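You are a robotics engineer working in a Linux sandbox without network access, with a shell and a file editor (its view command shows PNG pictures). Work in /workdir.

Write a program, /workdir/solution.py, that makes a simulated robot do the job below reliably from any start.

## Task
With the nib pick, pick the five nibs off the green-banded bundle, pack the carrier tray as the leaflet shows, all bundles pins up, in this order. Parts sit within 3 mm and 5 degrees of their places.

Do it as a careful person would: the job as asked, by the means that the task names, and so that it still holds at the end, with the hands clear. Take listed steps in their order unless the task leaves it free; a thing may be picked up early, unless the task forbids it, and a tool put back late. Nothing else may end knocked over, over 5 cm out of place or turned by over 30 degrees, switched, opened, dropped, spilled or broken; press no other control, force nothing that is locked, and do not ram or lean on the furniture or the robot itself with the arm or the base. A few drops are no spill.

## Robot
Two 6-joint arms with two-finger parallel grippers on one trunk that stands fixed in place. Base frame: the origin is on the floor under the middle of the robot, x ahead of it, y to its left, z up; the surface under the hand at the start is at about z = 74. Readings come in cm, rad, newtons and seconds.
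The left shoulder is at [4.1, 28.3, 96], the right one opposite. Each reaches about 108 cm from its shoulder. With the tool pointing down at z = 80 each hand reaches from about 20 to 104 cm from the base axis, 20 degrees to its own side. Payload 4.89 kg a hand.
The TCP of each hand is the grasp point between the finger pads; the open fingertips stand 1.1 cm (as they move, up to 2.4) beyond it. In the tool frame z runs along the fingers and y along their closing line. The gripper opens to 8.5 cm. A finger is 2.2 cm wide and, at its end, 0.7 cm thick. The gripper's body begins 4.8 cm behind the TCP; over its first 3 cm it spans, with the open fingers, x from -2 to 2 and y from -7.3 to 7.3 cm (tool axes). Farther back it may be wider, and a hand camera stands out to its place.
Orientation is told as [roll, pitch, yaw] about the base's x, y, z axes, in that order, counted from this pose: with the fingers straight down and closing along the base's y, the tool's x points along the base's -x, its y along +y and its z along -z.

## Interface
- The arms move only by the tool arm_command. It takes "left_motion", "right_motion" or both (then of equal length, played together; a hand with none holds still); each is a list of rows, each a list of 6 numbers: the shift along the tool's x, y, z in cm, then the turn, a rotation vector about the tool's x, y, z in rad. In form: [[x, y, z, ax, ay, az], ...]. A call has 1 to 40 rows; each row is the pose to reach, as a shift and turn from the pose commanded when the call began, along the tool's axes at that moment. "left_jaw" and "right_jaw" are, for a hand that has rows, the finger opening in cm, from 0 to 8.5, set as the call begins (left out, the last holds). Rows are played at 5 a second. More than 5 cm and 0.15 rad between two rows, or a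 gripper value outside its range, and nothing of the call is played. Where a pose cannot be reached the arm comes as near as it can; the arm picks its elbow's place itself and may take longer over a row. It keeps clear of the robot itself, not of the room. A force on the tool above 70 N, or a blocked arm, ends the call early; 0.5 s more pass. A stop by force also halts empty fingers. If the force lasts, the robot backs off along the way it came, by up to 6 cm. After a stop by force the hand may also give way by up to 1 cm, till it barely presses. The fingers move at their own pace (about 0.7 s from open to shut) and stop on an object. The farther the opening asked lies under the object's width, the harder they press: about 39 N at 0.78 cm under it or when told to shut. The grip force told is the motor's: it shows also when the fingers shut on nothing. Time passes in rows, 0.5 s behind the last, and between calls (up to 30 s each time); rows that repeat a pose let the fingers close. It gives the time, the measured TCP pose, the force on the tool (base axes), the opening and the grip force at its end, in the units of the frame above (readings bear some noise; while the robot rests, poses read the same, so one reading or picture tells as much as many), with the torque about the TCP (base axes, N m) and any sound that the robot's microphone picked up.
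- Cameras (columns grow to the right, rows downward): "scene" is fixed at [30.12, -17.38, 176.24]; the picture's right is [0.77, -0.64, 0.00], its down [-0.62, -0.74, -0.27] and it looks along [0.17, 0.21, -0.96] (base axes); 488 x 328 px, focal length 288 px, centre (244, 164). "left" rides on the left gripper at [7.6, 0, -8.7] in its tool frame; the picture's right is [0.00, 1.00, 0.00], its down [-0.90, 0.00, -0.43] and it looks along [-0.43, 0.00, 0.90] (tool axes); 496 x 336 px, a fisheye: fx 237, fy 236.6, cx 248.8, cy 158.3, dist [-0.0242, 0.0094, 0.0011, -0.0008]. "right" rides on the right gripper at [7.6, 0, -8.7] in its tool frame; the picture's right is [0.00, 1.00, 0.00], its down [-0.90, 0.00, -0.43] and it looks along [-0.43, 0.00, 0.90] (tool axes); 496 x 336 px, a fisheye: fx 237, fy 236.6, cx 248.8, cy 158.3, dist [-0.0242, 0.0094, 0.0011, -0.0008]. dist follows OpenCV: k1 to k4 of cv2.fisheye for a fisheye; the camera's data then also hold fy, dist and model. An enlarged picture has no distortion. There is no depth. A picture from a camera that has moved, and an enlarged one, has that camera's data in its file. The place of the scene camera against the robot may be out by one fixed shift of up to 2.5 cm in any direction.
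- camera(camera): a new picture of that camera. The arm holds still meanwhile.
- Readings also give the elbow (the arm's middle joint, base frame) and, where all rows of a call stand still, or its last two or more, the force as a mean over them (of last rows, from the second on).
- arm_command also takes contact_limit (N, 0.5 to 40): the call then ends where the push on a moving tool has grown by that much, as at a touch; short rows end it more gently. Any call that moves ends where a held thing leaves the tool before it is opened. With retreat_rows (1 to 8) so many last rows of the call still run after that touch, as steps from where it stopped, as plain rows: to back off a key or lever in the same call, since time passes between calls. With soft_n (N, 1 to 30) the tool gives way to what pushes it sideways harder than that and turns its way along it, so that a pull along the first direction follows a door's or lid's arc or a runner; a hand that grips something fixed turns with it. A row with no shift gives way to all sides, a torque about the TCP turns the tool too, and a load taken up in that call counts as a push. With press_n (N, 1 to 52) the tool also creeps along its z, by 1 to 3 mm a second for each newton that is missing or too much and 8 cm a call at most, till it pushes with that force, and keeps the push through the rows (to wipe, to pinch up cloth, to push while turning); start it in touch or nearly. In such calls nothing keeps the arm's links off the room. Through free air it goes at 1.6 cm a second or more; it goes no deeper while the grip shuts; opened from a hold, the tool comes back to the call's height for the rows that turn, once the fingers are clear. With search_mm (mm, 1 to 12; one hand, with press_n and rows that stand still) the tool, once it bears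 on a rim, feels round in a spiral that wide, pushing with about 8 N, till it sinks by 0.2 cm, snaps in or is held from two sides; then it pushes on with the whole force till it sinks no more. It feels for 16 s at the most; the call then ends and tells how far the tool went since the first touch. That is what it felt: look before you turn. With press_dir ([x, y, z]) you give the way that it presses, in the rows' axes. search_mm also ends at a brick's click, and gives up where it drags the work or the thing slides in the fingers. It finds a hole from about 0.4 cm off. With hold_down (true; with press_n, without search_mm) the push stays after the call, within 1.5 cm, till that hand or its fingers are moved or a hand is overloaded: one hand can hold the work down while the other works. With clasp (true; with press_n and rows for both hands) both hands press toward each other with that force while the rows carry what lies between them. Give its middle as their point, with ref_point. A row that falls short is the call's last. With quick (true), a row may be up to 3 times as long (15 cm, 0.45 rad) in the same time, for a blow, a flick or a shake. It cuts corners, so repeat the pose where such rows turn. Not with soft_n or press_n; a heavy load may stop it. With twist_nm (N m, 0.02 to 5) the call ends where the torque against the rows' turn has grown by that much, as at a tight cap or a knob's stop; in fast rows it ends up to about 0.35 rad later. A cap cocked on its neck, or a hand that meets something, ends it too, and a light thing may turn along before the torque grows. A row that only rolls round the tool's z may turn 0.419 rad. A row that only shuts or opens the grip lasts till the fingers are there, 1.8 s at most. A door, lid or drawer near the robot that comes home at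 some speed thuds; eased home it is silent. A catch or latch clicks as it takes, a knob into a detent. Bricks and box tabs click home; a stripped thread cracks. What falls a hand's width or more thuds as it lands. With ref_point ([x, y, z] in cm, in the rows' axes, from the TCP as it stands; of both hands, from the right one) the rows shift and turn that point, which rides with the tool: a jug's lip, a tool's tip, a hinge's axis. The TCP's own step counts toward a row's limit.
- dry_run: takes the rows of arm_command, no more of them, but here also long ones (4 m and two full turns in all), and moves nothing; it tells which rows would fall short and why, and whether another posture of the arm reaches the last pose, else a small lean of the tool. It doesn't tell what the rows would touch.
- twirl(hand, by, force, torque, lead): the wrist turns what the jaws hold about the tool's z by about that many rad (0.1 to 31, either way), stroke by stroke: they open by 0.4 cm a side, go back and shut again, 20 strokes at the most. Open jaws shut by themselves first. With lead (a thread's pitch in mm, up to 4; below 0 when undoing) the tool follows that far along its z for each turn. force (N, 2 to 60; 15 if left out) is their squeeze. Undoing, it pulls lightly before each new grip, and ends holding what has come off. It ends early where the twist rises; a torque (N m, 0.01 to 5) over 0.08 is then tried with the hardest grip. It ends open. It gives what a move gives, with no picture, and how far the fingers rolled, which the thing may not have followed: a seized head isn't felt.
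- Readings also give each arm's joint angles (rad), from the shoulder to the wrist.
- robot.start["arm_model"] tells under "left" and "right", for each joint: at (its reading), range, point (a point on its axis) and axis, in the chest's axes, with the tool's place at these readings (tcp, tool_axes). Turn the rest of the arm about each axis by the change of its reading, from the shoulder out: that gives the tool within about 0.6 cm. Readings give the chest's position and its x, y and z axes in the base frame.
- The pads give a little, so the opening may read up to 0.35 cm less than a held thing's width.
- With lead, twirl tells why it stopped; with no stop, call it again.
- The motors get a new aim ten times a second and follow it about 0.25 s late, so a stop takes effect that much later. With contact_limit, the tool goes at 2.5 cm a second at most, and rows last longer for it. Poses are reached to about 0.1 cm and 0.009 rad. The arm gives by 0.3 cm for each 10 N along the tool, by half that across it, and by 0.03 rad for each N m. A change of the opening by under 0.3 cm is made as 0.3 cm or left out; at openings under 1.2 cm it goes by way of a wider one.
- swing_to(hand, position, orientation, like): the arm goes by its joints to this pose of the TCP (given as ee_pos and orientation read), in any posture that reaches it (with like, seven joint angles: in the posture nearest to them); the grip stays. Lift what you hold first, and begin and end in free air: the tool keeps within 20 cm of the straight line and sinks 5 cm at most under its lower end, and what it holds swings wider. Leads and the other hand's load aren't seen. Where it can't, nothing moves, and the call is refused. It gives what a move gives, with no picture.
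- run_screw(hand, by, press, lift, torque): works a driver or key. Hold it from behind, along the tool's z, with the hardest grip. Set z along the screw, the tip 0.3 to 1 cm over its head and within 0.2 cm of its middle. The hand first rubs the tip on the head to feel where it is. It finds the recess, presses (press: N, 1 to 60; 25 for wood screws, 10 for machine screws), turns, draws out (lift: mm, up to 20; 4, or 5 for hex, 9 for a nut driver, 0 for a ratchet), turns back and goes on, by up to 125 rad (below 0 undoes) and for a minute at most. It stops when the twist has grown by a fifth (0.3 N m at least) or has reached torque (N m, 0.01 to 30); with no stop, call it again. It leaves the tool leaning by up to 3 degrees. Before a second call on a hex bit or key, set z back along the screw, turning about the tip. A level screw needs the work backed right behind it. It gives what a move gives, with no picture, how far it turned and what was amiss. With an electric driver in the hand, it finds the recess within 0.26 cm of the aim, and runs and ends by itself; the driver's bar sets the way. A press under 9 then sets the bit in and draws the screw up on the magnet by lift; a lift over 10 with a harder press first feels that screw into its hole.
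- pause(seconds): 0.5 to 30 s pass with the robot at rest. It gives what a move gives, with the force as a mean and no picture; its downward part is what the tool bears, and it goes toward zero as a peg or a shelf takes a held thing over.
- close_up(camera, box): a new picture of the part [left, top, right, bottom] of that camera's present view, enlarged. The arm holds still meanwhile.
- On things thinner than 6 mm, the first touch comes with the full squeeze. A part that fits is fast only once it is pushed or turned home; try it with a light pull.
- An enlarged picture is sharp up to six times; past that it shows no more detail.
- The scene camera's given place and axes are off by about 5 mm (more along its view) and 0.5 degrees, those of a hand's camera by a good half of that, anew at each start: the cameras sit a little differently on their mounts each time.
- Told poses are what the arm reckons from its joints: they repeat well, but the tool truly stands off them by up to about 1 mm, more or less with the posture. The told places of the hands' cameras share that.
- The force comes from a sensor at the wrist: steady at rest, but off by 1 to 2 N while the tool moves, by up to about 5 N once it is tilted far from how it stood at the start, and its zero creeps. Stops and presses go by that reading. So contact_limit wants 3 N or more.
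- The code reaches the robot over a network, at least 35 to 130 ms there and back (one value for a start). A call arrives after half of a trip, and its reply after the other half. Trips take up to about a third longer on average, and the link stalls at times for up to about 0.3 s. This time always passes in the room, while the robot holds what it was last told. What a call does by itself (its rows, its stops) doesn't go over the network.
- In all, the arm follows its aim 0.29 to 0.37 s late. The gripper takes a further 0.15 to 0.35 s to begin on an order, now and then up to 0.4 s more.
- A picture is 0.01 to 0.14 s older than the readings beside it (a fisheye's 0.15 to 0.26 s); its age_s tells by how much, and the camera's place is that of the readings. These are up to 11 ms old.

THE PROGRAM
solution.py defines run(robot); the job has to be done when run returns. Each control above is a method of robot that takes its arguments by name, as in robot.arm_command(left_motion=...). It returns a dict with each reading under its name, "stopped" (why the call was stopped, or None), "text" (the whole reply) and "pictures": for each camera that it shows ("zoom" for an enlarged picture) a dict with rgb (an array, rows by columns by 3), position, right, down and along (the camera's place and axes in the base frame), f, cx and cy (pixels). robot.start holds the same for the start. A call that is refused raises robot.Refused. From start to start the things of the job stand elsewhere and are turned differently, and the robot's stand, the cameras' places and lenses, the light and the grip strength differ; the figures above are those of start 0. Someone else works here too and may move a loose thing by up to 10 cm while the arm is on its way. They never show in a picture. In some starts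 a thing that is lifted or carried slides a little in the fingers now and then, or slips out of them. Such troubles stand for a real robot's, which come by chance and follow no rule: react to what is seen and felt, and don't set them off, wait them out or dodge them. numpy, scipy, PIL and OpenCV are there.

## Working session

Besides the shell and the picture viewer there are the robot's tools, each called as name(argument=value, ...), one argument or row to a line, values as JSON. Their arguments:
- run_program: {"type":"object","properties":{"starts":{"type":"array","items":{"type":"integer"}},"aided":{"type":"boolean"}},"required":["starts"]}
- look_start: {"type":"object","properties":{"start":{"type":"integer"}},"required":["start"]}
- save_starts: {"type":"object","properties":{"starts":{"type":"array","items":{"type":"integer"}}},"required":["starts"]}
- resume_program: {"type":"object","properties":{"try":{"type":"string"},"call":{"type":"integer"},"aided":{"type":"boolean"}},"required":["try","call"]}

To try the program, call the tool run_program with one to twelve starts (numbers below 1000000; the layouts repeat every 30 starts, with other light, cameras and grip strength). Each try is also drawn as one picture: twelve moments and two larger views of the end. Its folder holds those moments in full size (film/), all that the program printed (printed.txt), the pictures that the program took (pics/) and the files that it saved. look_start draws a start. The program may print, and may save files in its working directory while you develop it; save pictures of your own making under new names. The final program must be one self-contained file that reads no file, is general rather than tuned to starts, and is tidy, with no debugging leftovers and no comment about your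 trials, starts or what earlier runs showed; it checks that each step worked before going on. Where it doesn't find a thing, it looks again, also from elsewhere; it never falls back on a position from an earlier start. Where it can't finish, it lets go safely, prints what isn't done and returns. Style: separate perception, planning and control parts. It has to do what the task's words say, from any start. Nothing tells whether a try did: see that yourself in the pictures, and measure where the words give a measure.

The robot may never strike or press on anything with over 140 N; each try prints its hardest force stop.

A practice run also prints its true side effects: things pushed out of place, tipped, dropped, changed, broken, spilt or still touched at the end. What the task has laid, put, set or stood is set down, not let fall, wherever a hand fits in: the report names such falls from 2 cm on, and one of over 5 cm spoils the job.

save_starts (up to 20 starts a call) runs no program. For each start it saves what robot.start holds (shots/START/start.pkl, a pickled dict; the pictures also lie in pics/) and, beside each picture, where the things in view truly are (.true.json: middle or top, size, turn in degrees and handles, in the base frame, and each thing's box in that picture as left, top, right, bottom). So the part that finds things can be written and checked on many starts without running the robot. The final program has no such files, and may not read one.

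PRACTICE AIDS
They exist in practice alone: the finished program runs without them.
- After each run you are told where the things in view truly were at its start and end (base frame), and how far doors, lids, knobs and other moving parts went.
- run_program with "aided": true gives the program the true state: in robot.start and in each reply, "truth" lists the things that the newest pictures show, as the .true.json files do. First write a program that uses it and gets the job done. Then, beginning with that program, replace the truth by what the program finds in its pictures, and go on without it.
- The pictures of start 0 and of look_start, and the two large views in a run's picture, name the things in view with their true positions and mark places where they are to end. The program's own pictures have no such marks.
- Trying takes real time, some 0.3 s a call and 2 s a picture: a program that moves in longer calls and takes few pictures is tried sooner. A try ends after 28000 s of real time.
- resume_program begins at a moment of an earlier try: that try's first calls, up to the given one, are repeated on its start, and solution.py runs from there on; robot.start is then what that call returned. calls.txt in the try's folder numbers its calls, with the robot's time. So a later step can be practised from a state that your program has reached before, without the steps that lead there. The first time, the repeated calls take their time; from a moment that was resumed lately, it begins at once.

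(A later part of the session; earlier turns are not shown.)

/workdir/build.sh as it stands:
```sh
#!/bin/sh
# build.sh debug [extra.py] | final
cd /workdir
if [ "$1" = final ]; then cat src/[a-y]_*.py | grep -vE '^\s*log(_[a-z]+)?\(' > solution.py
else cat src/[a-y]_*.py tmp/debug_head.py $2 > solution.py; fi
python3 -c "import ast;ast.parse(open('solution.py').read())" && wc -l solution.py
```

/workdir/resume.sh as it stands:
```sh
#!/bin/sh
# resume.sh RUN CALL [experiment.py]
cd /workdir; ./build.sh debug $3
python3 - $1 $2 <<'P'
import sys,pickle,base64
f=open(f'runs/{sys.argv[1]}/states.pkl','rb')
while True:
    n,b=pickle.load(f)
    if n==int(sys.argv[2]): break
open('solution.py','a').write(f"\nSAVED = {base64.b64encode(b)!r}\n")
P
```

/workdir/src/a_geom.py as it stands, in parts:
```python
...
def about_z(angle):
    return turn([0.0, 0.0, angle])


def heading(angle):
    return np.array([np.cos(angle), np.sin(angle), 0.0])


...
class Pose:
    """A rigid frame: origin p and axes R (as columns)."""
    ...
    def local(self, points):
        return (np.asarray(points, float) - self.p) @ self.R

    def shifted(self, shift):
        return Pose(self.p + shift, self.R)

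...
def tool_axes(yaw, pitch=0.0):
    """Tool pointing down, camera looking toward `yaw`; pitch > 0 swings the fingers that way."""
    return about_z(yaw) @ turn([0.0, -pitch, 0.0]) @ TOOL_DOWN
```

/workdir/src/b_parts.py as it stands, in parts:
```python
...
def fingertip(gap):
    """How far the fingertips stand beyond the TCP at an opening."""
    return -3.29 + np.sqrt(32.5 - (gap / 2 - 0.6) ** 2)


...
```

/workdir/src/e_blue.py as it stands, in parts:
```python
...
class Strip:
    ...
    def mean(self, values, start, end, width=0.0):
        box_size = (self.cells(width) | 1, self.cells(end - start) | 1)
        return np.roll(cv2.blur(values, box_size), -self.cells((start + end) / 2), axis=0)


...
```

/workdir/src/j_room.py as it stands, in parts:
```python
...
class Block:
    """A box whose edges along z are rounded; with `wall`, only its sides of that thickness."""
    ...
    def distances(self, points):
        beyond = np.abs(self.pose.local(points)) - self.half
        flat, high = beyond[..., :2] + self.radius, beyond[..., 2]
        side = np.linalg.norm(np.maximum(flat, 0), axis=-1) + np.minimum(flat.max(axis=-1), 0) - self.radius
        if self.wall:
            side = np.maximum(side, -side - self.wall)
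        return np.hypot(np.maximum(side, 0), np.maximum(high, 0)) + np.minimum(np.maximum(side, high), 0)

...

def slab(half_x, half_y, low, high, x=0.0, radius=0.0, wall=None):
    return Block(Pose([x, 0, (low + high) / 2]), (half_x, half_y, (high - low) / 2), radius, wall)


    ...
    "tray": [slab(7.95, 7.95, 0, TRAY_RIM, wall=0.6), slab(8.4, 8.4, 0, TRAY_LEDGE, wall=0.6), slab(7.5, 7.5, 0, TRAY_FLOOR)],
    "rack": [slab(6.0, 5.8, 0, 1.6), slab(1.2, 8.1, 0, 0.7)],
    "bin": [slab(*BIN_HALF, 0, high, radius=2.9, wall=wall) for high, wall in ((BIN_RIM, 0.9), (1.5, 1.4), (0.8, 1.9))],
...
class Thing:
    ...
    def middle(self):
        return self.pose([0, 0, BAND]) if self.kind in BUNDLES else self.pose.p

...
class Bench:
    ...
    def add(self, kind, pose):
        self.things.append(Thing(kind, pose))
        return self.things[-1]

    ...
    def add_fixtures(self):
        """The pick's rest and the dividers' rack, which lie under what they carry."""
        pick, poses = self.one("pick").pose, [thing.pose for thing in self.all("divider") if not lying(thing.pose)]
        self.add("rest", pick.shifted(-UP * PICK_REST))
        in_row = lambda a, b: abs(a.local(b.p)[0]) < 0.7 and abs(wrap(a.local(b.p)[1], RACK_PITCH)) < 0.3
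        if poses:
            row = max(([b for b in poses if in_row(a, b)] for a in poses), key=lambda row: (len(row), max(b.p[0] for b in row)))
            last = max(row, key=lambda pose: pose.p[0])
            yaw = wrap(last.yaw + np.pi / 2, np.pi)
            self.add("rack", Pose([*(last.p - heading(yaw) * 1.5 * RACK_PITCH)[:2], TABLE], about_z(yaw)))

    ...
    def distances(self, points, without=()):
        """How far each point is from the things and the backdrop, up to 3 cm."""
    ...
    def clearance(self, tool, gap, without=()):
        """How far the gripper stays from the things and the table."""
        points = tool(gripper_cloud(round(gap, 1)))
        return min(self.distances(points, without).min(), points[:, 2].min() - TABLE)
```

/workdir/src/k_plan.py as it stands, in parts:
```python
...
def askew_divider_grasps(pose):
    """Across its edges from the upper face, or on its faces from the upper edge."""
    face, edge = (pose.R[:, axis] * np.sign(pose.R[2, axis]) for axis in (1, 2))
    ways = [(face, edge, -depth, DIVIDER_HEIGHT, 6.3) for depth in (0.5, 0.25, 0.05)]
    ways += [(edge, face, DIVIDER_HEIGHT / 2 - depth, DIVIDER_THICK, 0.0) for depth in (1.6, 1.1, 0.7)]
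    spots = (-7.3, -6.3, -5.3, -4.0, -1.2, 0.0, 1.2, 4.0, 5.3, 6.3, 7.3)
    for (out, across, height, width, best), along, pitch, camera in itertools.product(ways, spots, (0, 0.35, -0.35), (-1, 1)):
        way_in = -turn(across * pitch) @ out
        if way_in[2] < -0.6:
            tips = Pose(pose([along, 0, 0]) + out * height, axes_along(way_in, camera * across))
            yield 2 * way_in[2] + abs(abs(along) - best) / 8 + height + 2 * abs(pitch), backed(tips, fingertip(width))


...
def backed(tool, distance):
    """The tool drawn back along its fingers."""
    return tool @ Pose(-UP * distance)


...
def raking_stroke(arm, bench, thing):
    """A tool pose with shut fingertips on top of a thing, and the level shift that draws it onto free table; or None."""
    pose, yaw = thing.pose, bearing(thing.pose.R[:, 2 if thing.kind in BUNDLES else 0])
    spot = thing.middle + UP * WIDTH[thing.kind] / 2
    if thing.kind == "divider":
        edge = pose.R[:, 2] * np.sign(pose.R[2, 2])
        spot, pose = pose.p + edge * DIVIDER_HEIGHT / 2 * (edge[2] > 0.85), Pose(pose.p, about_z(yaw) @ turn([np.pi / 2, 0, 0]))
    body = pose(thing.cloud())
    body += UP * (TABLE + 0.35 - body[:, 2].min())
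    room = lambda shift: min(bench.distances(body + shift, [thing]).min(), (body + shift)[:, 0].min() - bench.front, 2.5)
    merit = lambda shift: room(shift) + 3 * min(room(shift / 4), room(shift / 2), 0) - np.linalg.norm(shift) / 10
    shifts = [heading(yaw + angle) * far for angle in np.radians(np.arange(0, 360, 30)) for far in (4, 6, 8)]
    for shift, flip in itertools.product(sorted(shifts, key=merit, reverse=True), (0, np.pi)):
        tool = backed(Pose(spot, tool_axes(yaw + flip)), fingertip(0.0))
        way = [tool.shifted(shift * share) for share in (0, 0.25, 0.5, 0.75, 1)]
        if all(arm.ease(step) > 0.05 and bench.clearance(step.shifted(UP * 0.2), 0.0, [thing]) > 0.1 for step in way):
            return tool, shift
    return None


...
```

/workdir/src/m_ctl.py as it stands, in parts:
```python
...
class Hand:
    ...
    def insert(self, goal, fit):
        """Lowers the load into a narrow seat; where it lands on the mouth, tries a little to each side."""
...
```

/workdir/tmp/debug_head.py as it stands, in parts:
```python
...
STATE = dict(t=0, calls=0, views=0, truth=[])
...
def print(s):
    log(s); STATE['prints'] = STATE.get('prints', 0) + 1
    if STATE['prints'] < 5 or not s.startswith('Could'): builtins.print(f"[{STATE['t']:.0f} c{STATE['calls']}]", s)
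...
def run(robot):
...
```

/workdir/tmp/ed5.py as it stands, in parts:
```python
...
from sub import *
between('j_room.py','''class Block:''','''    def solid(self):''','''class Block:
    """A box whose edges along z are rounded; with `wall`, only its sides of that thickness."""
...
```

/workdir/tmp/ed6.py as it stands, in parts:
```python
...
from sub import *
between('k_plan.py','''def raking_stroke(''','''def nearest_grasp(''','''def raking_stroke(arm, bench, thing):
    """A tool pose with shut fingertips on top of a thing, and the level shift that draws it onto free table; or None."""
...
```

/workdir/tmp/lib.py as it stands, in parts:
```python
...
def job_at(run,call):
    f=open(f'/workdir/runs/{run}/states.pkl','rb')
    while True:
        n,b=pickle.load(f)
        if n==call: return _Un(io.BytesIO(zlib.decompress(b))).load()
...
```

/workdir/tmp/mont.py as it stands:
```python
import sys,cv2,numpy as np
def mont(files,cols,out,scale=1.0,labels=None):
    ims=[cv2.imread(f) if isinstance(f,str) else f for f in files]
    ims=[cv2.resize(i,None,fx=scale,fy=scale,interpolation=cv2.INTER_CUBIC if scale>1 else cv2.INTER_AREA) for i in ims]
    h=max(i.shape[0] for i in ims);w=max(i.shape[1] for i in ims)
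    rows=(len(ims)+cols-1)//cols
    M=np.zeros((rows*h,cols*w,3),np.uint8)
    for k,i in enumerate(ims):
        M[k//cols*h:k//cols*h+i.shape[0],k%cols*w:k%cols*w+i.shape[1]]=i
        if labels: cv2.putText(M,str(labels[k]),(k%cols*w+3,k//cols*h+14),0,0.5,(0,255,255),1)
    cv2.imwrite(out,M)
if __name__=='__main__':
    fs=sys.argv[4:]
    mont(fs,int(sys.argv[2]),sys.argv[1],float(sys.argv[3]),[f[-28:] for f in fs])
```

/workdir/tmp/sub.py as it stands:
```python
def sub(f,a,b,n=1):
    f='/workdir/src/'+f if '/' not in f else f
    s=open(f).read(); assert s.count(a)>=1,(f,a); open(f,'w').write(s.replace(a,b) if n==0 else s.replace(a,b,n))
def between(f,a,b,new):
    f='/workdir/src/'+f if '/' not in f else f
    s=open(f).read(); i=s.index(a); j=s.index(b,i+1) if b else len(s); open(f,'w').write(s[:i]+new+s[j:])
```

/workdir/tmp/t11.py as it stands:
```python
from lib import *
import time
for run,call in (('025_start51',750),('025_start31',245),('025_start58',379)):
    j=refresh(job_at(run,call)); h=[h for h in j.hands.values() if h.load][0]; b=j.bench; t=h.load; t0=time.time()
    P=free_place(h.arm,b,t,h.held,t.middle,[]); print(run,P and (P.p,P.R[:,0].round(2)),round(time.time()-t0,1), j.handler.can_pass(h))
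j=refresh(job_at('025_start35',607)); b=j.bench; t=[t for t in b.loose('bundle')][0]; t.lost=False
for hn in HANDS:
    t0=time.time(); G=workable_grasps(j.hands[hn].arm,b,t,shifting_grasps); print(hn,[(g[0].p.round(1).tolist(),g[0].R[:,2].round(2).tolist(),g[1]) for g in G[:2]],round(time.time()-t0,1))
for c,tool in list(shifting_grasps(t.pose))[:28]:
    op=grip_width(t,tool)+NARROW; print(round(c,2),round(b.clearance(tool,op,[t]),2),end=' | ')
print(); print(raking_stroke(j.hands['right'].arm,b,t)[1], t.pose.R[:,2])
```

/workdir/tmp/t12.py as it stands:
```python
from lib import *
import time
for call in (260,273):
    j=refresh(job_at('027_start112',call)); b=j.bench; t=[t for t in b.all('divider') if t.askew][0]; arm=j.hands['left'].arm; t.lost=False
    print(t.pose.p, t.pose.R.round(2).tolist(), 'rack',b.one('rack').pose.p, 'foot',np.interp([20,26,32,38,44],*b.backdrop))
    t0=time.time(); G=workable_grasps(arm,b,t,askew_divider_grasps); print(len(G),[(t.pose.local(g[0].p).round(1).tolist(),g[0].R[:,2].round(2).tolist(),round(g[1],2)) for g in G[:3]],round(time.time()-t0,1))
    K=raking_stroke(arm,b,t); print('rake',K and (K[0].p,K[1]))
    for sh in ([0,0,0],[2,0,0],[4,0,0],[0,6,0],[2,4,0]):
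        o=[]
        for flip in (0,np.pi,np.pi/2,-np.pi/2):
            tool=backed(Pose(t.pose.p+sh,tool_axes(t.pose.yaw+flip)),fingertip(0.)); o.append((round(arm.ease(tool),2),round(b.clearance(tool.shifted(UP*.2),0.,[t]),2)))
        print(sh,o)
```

```bash
cd /workdir && grep -n "def pale_shares" -A48 src/*.py | cut -d- -f3- | cut -c1-170; cat > tmp/t13.py <<'EOF'
from lib import *
for d in sorted(glob.glob('runs/027_*')+glob.glob('runs/025_*')):
    j=job_at(d[5:],70); b=j.bench; pk=b.one('rest').pose.p
    print(d[5:],round(pk[0]-b.front,1),(np.interp(pk[1]+np.arange(-24,50,6),*b.backdrop)-pk[0]).round().clip(0,99).astype(int))
EOF
python3 tmp/t13.py
```

```text
src/e_blue.py:98:def pale_shares(views, centre, half, front):
    """A top map, and in what share of the views each place behind `front` is clearly paler than the table."""
    pale, seen = 0, 0
    for view in views:
        top = TopMap([view], TABLE + 0.5, centre, half, 0.3)
        grey, neutral = greyness(top.rgb), top.seen & (blueness(top.rgb) < 0.2) & (top.points[..., 0] > front)
        pale, seen = pale + (neutral & (grey > 1.38 * np.percentile(grey[neutral], 35))), seen + top.seen
    return TopMap(views, TABLE + 0.5, centre, half, 0.3), pale / np.maximum(seen, 1)


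def backdrop_foot(top, pale):
    """Where wide pale things, such as the leaflet, begin behind the work: arrays of y and of x."""
    patch = np.ones((int(7 / top.step) | 1, int(27 / top.step) | 1), np.uint8)
    wide = pale & (cv2.dilate(np.uint8(top.mean_under(pale, patch) > 0.72), patch) > 0)
    foot = np.where(wide, top.points[..., 0], 500.0).min(axis=0)
    return top.points[0, :, 1], ndimage.minimum_filter1d(ndimage.median_filter(foot, 21), 11)


def pale_spots(top, pale):
    """Pale patches, each as a level pose with its half length and width."""
    labels, count = ndimage.label(ndimage.binary_dilation(pale, iterations=2))
    spots = []
    for label in range(1, count + 1):
        cells = np.argwhere(pale & (labels == label)).astype(np.float32)
        if len(cells) * top.step ** 2 > 2.5:
            middle, size, angle = cv2.minAreaRect(cells)
            spots.append((Pose(top.point(middle) - UP * 0.5, about_z(np.radians(angle))), np.array(size) * top.step / 2))
    return spots


def glare(view, solids):
    """The pixels on and round white highlights on the solids."""
    inside, grey = view.silhouette(solids), greyness(view.rgb)
    around = view.silhouette(solids, 12) & ~inside & ~view.blocked
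    white = inside & (blueness(view.rgb) < 0.12) & (grey > 1.25 * np.median(grey[around] if around.any() else grey))
    white = cv2.morphologyEx(np.uint8(white), cv2.MORPH_OPEN, np.ones((3, 3), np.uint8))
    return cv2.distanceTransform(1 - white, cv2.DIST_L2, 3) <= 0.3 * view.scale(solids[0].mean(axis=0))


def blue_edges(view, pose, parts, reach, hidden=False):
    hidden = hidden | glare(view, [pose(part) for part in parts])
    return Edges(view, pose, *outline(view, pose, parts), blue_excess(view.rgb), reach, 14, hidden)


def fit_blue(view, pose, parts, freedoms, doubt, hidden=False):
    """Fits the outline of a blue thing that is known within `doubt` cm."""
    widest = doubt * view.scale(pose.p)
    reaches = [r for r in (40, 24, 14, 8) if r < 1.5 * widest] + [5, 3]
    return fit_pose(pose, lambda p, reach: [blue_edges(view, p, parts, reach, hidden)], freedoms, reaches)
025_start30 6.8 [48 42 39 39 39 39 39 39 39 41 47 54 61]
025_start31 6.6 [99 99 48 39 38 37 36 35 34 34 34 37 42]
025_start34 6.2 [49 41 39 39 39 40 40 40 40 41 46 53 99]
025_start35 7.5 [46 39 39 39 40 39 38 38 38 43 50 99 99]
025_start39 5.8 [43 41 41 40 40 40 40 39 39 49 99 99 99]
025_start42 6.5 [48 40 39 39 39 39 39 39 40 41 47 54 99]
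025_start43 6.5 [99 43 40 40 40 40 40 40 40 99 99 99 99]
025_start48 6.3 [45 39 39 39 40 40 40 40 41 44 53 99 99]
025_start51 5.7 [51 44 40 40 40 41 41 41 41 41 47 53 59]
025_start52 4.1 [99 99 99 37 34 34 35 35 35 35 35 38 44]
025_start57 5.9 [99 44 39 39 39 39 39 39 39 39 99 99 99]
025_start58 5.7 [42 38 38 38 37 38 37 37 37 37 49 56 99]
027_start106 7.5 [99 43 40 40 40 41 39 39 39 41 48 99 99]
027_start107 5.3 [45 40 39 39 39 39 39 39 39 99 99 99 99]
027_start108 6.1 [46 39 39 39 40 40 40 40 40 46 53 99 99]
027_start109 5.0 [99 99 42 42 43 43 42 42 46 99 99 99 99]
027_start110 7.1 [46 41 40 40 40 40 40 40 39 43 52 64 64]
027_start111 5.7 [49 43 40 40 40 41 40 40 41 41 47 53 60]
027_start112 4.9 [99 99 42 35 34 34 35 35 35 33 33 38 44]
027_start113 6.5 [48 42 39 39 40 40 40 40 40 41 48 56 99]
027_start114 4.9 [48 42 38 38 39 39 39 40 40 40 48 56 63]
027_start115 4.9 [54 48 42 40 39 39 38 37 37 36 37 43 49]
027_start116 7.7 [40 40 40 40 40 40 40 99 99 99 99 99 99]
027_start135 7.7 [48 42 40 40 40 40 40 40 40 42 53 99 99]
```

```bash
cd /workdir && cat > tmp/ed8.py <<'EOF'
import sys; sys.path.insert(0,'tmp')
from sub import *
sub('k_plan.py','        if way_in[2] < -0.6:\n','        if way_in[2] < -0.4:\n')
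sub('k_plan.py','for far in (4, 6, 8)]','for far in (4, 6, 8, 11)]')
sub('k_plan.py','''    for shift, flip in itertools.product(sorted(shifts, key=merit, reverse=True), (0, np.pi)):
        tool = backed(Pose(spot, tool_axes(yaw + flip)), fingertip(0.0))''','''    for shift, quarters in itertools.product(sorted(shifts, key=merit, reverse=True), (0, 2, 1, 3)):
        tool = backed(Pose(spot, tool_axes(yaw + quarters * np.pi / 2)), fingertip(0.0))''')
sub('k_plan.py','''bench.clearance(step.shifted(UP * 0.2), 0.0, [thing]) > 0.1 for step in way''','''bench.clearance(step.shifted(UP * 0.2), 0.0, [thing]) > -0.2 for step in way''')
sub('j_room.py','''def slab(half_x, half_y, low, high, x=0.0, radius=0.0, wall=None):
    return Block(Pose([x, 0, (low + high) / 2])''','''def slab(half_x, half_y, low, high, x=0.0, y=0.0, radius=0.0, wall=None):
    return Block(Pose([x, y, (low + high) / 2])''')
sub('j_room.py','''"rack": [slab(6.0, 5.8, 0, 1.6), slab(1.2, 8.1, 0, 0.7)],''','''"rack": [slab(6.0, 5.8, 0, RACK_FLOOR), slab(1.2, 8.1, 0, 0.7)] + [slab(6.0, 0.9, 0, 1.6, y=y) for y in (-4.9, 4.9)],''')
sub('j_room.py','''            self.add("rack", Pose([*(last.p - heading(yaw) * 1.5 * RACK_PITCH)[:2], TABLE], about_z(yaw)))''','''            last = last([np.median([last.local(pose.p)[0] for pose in row]), 0, 0])
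            self.add("rack", Pose([*(last - heading(yaw) * 1.5 * RACK_PITCH)[:2], TABLE], about_z(yaw)))''')
EOF
python3 tmp/ed8.py && ./build.sh debug && sed -i '/for sh in/,$d' tmp/t12.py && python3 tmp/t12.py; sed -n '/def add_fixtures/,/def top/p' src/j_room.py
```

```text
2895 solution.py
[89.259 32.449 75.285] [[0.0, -0.6, -0.8], [1.0, -0.0, 0.0], [-0.0, -0.8, 0.6]] rack [82.189 29.084 74.   ] foot [92.7 90.9 90.9 91.2 99.4]
16 [([5.3, 0.0, 2.7], [0.8, -0.0, -0.6], np.float64(1.08)), ([5.3, 0.0, 2.7], [0.8, -0.0, -0.6], np.float64(1.08)), ([6.3, 0.0, 2.7], [0.8, -0.0, -0.6], np.float64(1.08))] 1.4
rake (array([89.259, 32.449, 77.665]), array([0.011, 4.   , 0.   ]))
[89.31  32.128 75.159] [[-0.1, 0.56, -0.82], [-0.99, -0.05, 0.08], [0.0, 0.83, 0.56]] rack [82.189 29.084 74.   ] foot [92.7 90.9 90.9 91.2 99.4]
22 [([-7.3, -0.0, 2.7], [0.82, -0.08, -0.56], np.float64(1.08)), ([-7.3, -0.0, 2.7], [0.82, -0.08, -0.56], np.float64(1.08)), ([-5.3, 0.0, 2.7], [0.82, -0.08, -0.56], np.float64(1.08))] 1.6
rake (array([89.31 , 32.128, 77.539]), array([-3.505, -4.869,  0.   ]))
    def add_fixtures(self):
        """The pick's rest and the dividers' rack, which lie under what they carry."""
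        pick, poses = self.one("pick").pose, [thing.pose for thing in self.all("divider") if not lying(thing.pose)]
        self.add("rest", pick.shifted(-UP * PICK_REST))
        in_row = lambda a, b: abs(a.local(b.p)[0]) < 0.7 and abs(wrap(a.local(b.p)[1], RACK_PITCH)) < 0.3
        if poses:
            row = max(([b for b in poses if in_row(a, b)] for a in poses), key=lambda row: (len(row), max(b.p[0] for b in row)))
            last = max(row, key=lambda pose: pose.p[0])
            yaw = wrap(last.yaw + np.pi / 2, np.pi)
            last = last([np.median([last.local(pose.p)[0] for pose in row]), 0, 0])
            self.add("rack", Pose([*(last - heading(yaw) * 1.5 * RACK_PITCH)[:2], TABLE], about_z(yaw)))

    def top(self):
```

```bash
cd /workdir && cat > tmp/ed9.py <<'EOF'
import sys; sys.path.insert(0,'tmp')
from sub import *
between('k_plan.py','''    body += UP * (TABLE + 0.35''','''    shifts = [heading(yaw + angle)''','''    body += UP * (TABLE + 0.15 - body[:, 2].min())
    room = lambda shift: min(bench.distances(body + shift, [thing]).min(), (body + shift)[:, 0].min() - bench.front, 2.5)
    overlap = lambda shift: np.mean(bench.distances(body + np.outer((0.25, 0.5, 1), shift)[:, None], [thing]) < 0)
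    merit = lambda shift: room(shift) - 15 * overlap(shift) - np.linalg.norm(shift) / 10
''')
sub('j_room.py','''            last = last([np.median([last.local(pose.p)[0] for pose in row]), 0, 0])
            self.add("rack", Pose([*(last - heading(yaw) * 1.5 * RACK_PITCH)[:2], TABLE], about_z(yaw)))''','''            middle = last([np.median([last.local(pose.p)[0] for pose in row]), 0, 0]) - heading(yaw) * 1.5 * RACK_PITCH
            self.add("rack", Pose([*middle[:2], TABLE], about_z(yaw)))''')
EOF
python3 tmp/ed9.py && ./build.sh debug && python3 tmp/t12.py | grep rake && python3 tmp/t11.py | tail -1; cat > tmp/x1.py <<'EOF'
def experiment(job):
    steps = job.steps()[2:3]; job.steps = lambda: steps; STATE['job'] = None; job.run()
EOF
./resume.sh 027_start112 260 tmp/x1.py
```

```text
2896 solution.py
rake (array([89.259, 32.449, 77.665]), array([ 0.029, 11.   ,  0.   ]))
rake (array([89.31 , 32.128, 77.539]), array([ 1.102, 10.945,  0.   ]))
[-4.95  3.39  0.  ] [ 0.825 -0.565  0.   ]
2898 solution.py
```

resume_program(
  try="027_start112",
  call=260,
  aided=true,
)

```text
start 112: the program ran to its end; ended at 950 s after 116 calls; force stops 0; side effects: none; picture: runs/028_start112/film.png
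truly, at the start (base frame, cm): nib pick middle [58.0, -1.2, 75.7], turned -90.0 degrees; green-banded bundle middle [56.2, 9.3, 76.0], turned -178.0 degrees; carrier tray middle [76.8, 2.3, 76.2], turned 10.0 degrees; slotted divider middle [76.9, 29.0, 76.3], turned -90.0 degrees; slotted divider middle [80.3, 29.0, 76.3], turned -90.0 degrees; slotted divider middle [83.7, 29.0, 76.3], turned -90.0 degrees; slotted divider middle [87.1, 29.0, 76.3], turned -90.0 degrees; picked tube bundle middle [59.9, 38.5, 76.3], turned -83.0 degrees; picked tube bundle middle [67.6, 39.0, 77.7], turned -47.0 degrees; picked tube bundle middle [60.4, 28.2, 76.3], turned 85.0 degrees; picked tube bundle middle [68.2, 28.5, 76.3], turned -90.0 degrees; picked tube bundle middle [63.4, -22.2, 77.7], turned 70.0 degrees; picked tube bundle middle [71.3, -22.0, 76.3], turned 93.0 degrees; picked tube bundle middle [63.5, -32.5, 76.3], turned -87.0 degrees; picked tube bundle middle [71.4, -32.4, 77.7], turned -170.0 degrees; dust hood middle [89.1, -21.7, 77.2], turned 177.0 degrees
truly, at the end (base frame, cm): nib pick middle [58.1, -1.2, 75.7], turned -90.0 degrees; green-banded bundle middle [63.9, 15.4, 77.4], turned 0.0 degrees; carrier tray middle [76.8, 2.3, 76.2], turned 10.0 degrees; slotted divider middle [77.2, -0.2, 76.3], turned -170.0 degrees; slotted divider middle [76.4, 4.7, 76.3], turned -170.0 degrees; slotted divider middle [79.3, 2.6, 76.3], turned 100.0 degrees; slotted divider middle [74.3, 1.8, 76.3], turned 100.0 degrees; picked tube bundle middle [64.2, 38.5, 76.3], turned -1.0 degrees; picked tube bundle middle [68.2, 39.0, 77.7], turned -46.0 degrees; picked tube bundle middle [60.4, 28.1, 76.3], turned 177.0 degrees; picked tube bundle middle [68.2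, 28.5, 76.3], turned -172.0 degrees; picked tube bundle middle [63.4, -22.2, 77.7], turned 70.0 degrees; picked tube bundle middle [71.3, -22.0, 76.3], turned 93.0 degrees; picked tube bundle middle [63.5, -32.5, 76.3], turned -87.0 degrees; picked tube bundle middle [71.4, -32.4, 77.7], turned -170.0 degrees; dust hood middle [89.1, -21.7, 77.2], turned 177.0 degrees
[530 c5] Could not yet fit the dividers: the fingers met something on their way to the divider.
[596 c18] Could not yet fit the dividers: the fingers met something on their way to the divider.
[737 c50] Could not yet fit the dividers: the divider is not where it was.
[799 c62] Could not yet fit the dividers: a divider stood the wrong way up.
[950 c116] The job is done.
[950 c116] real 808 cpu 298
```

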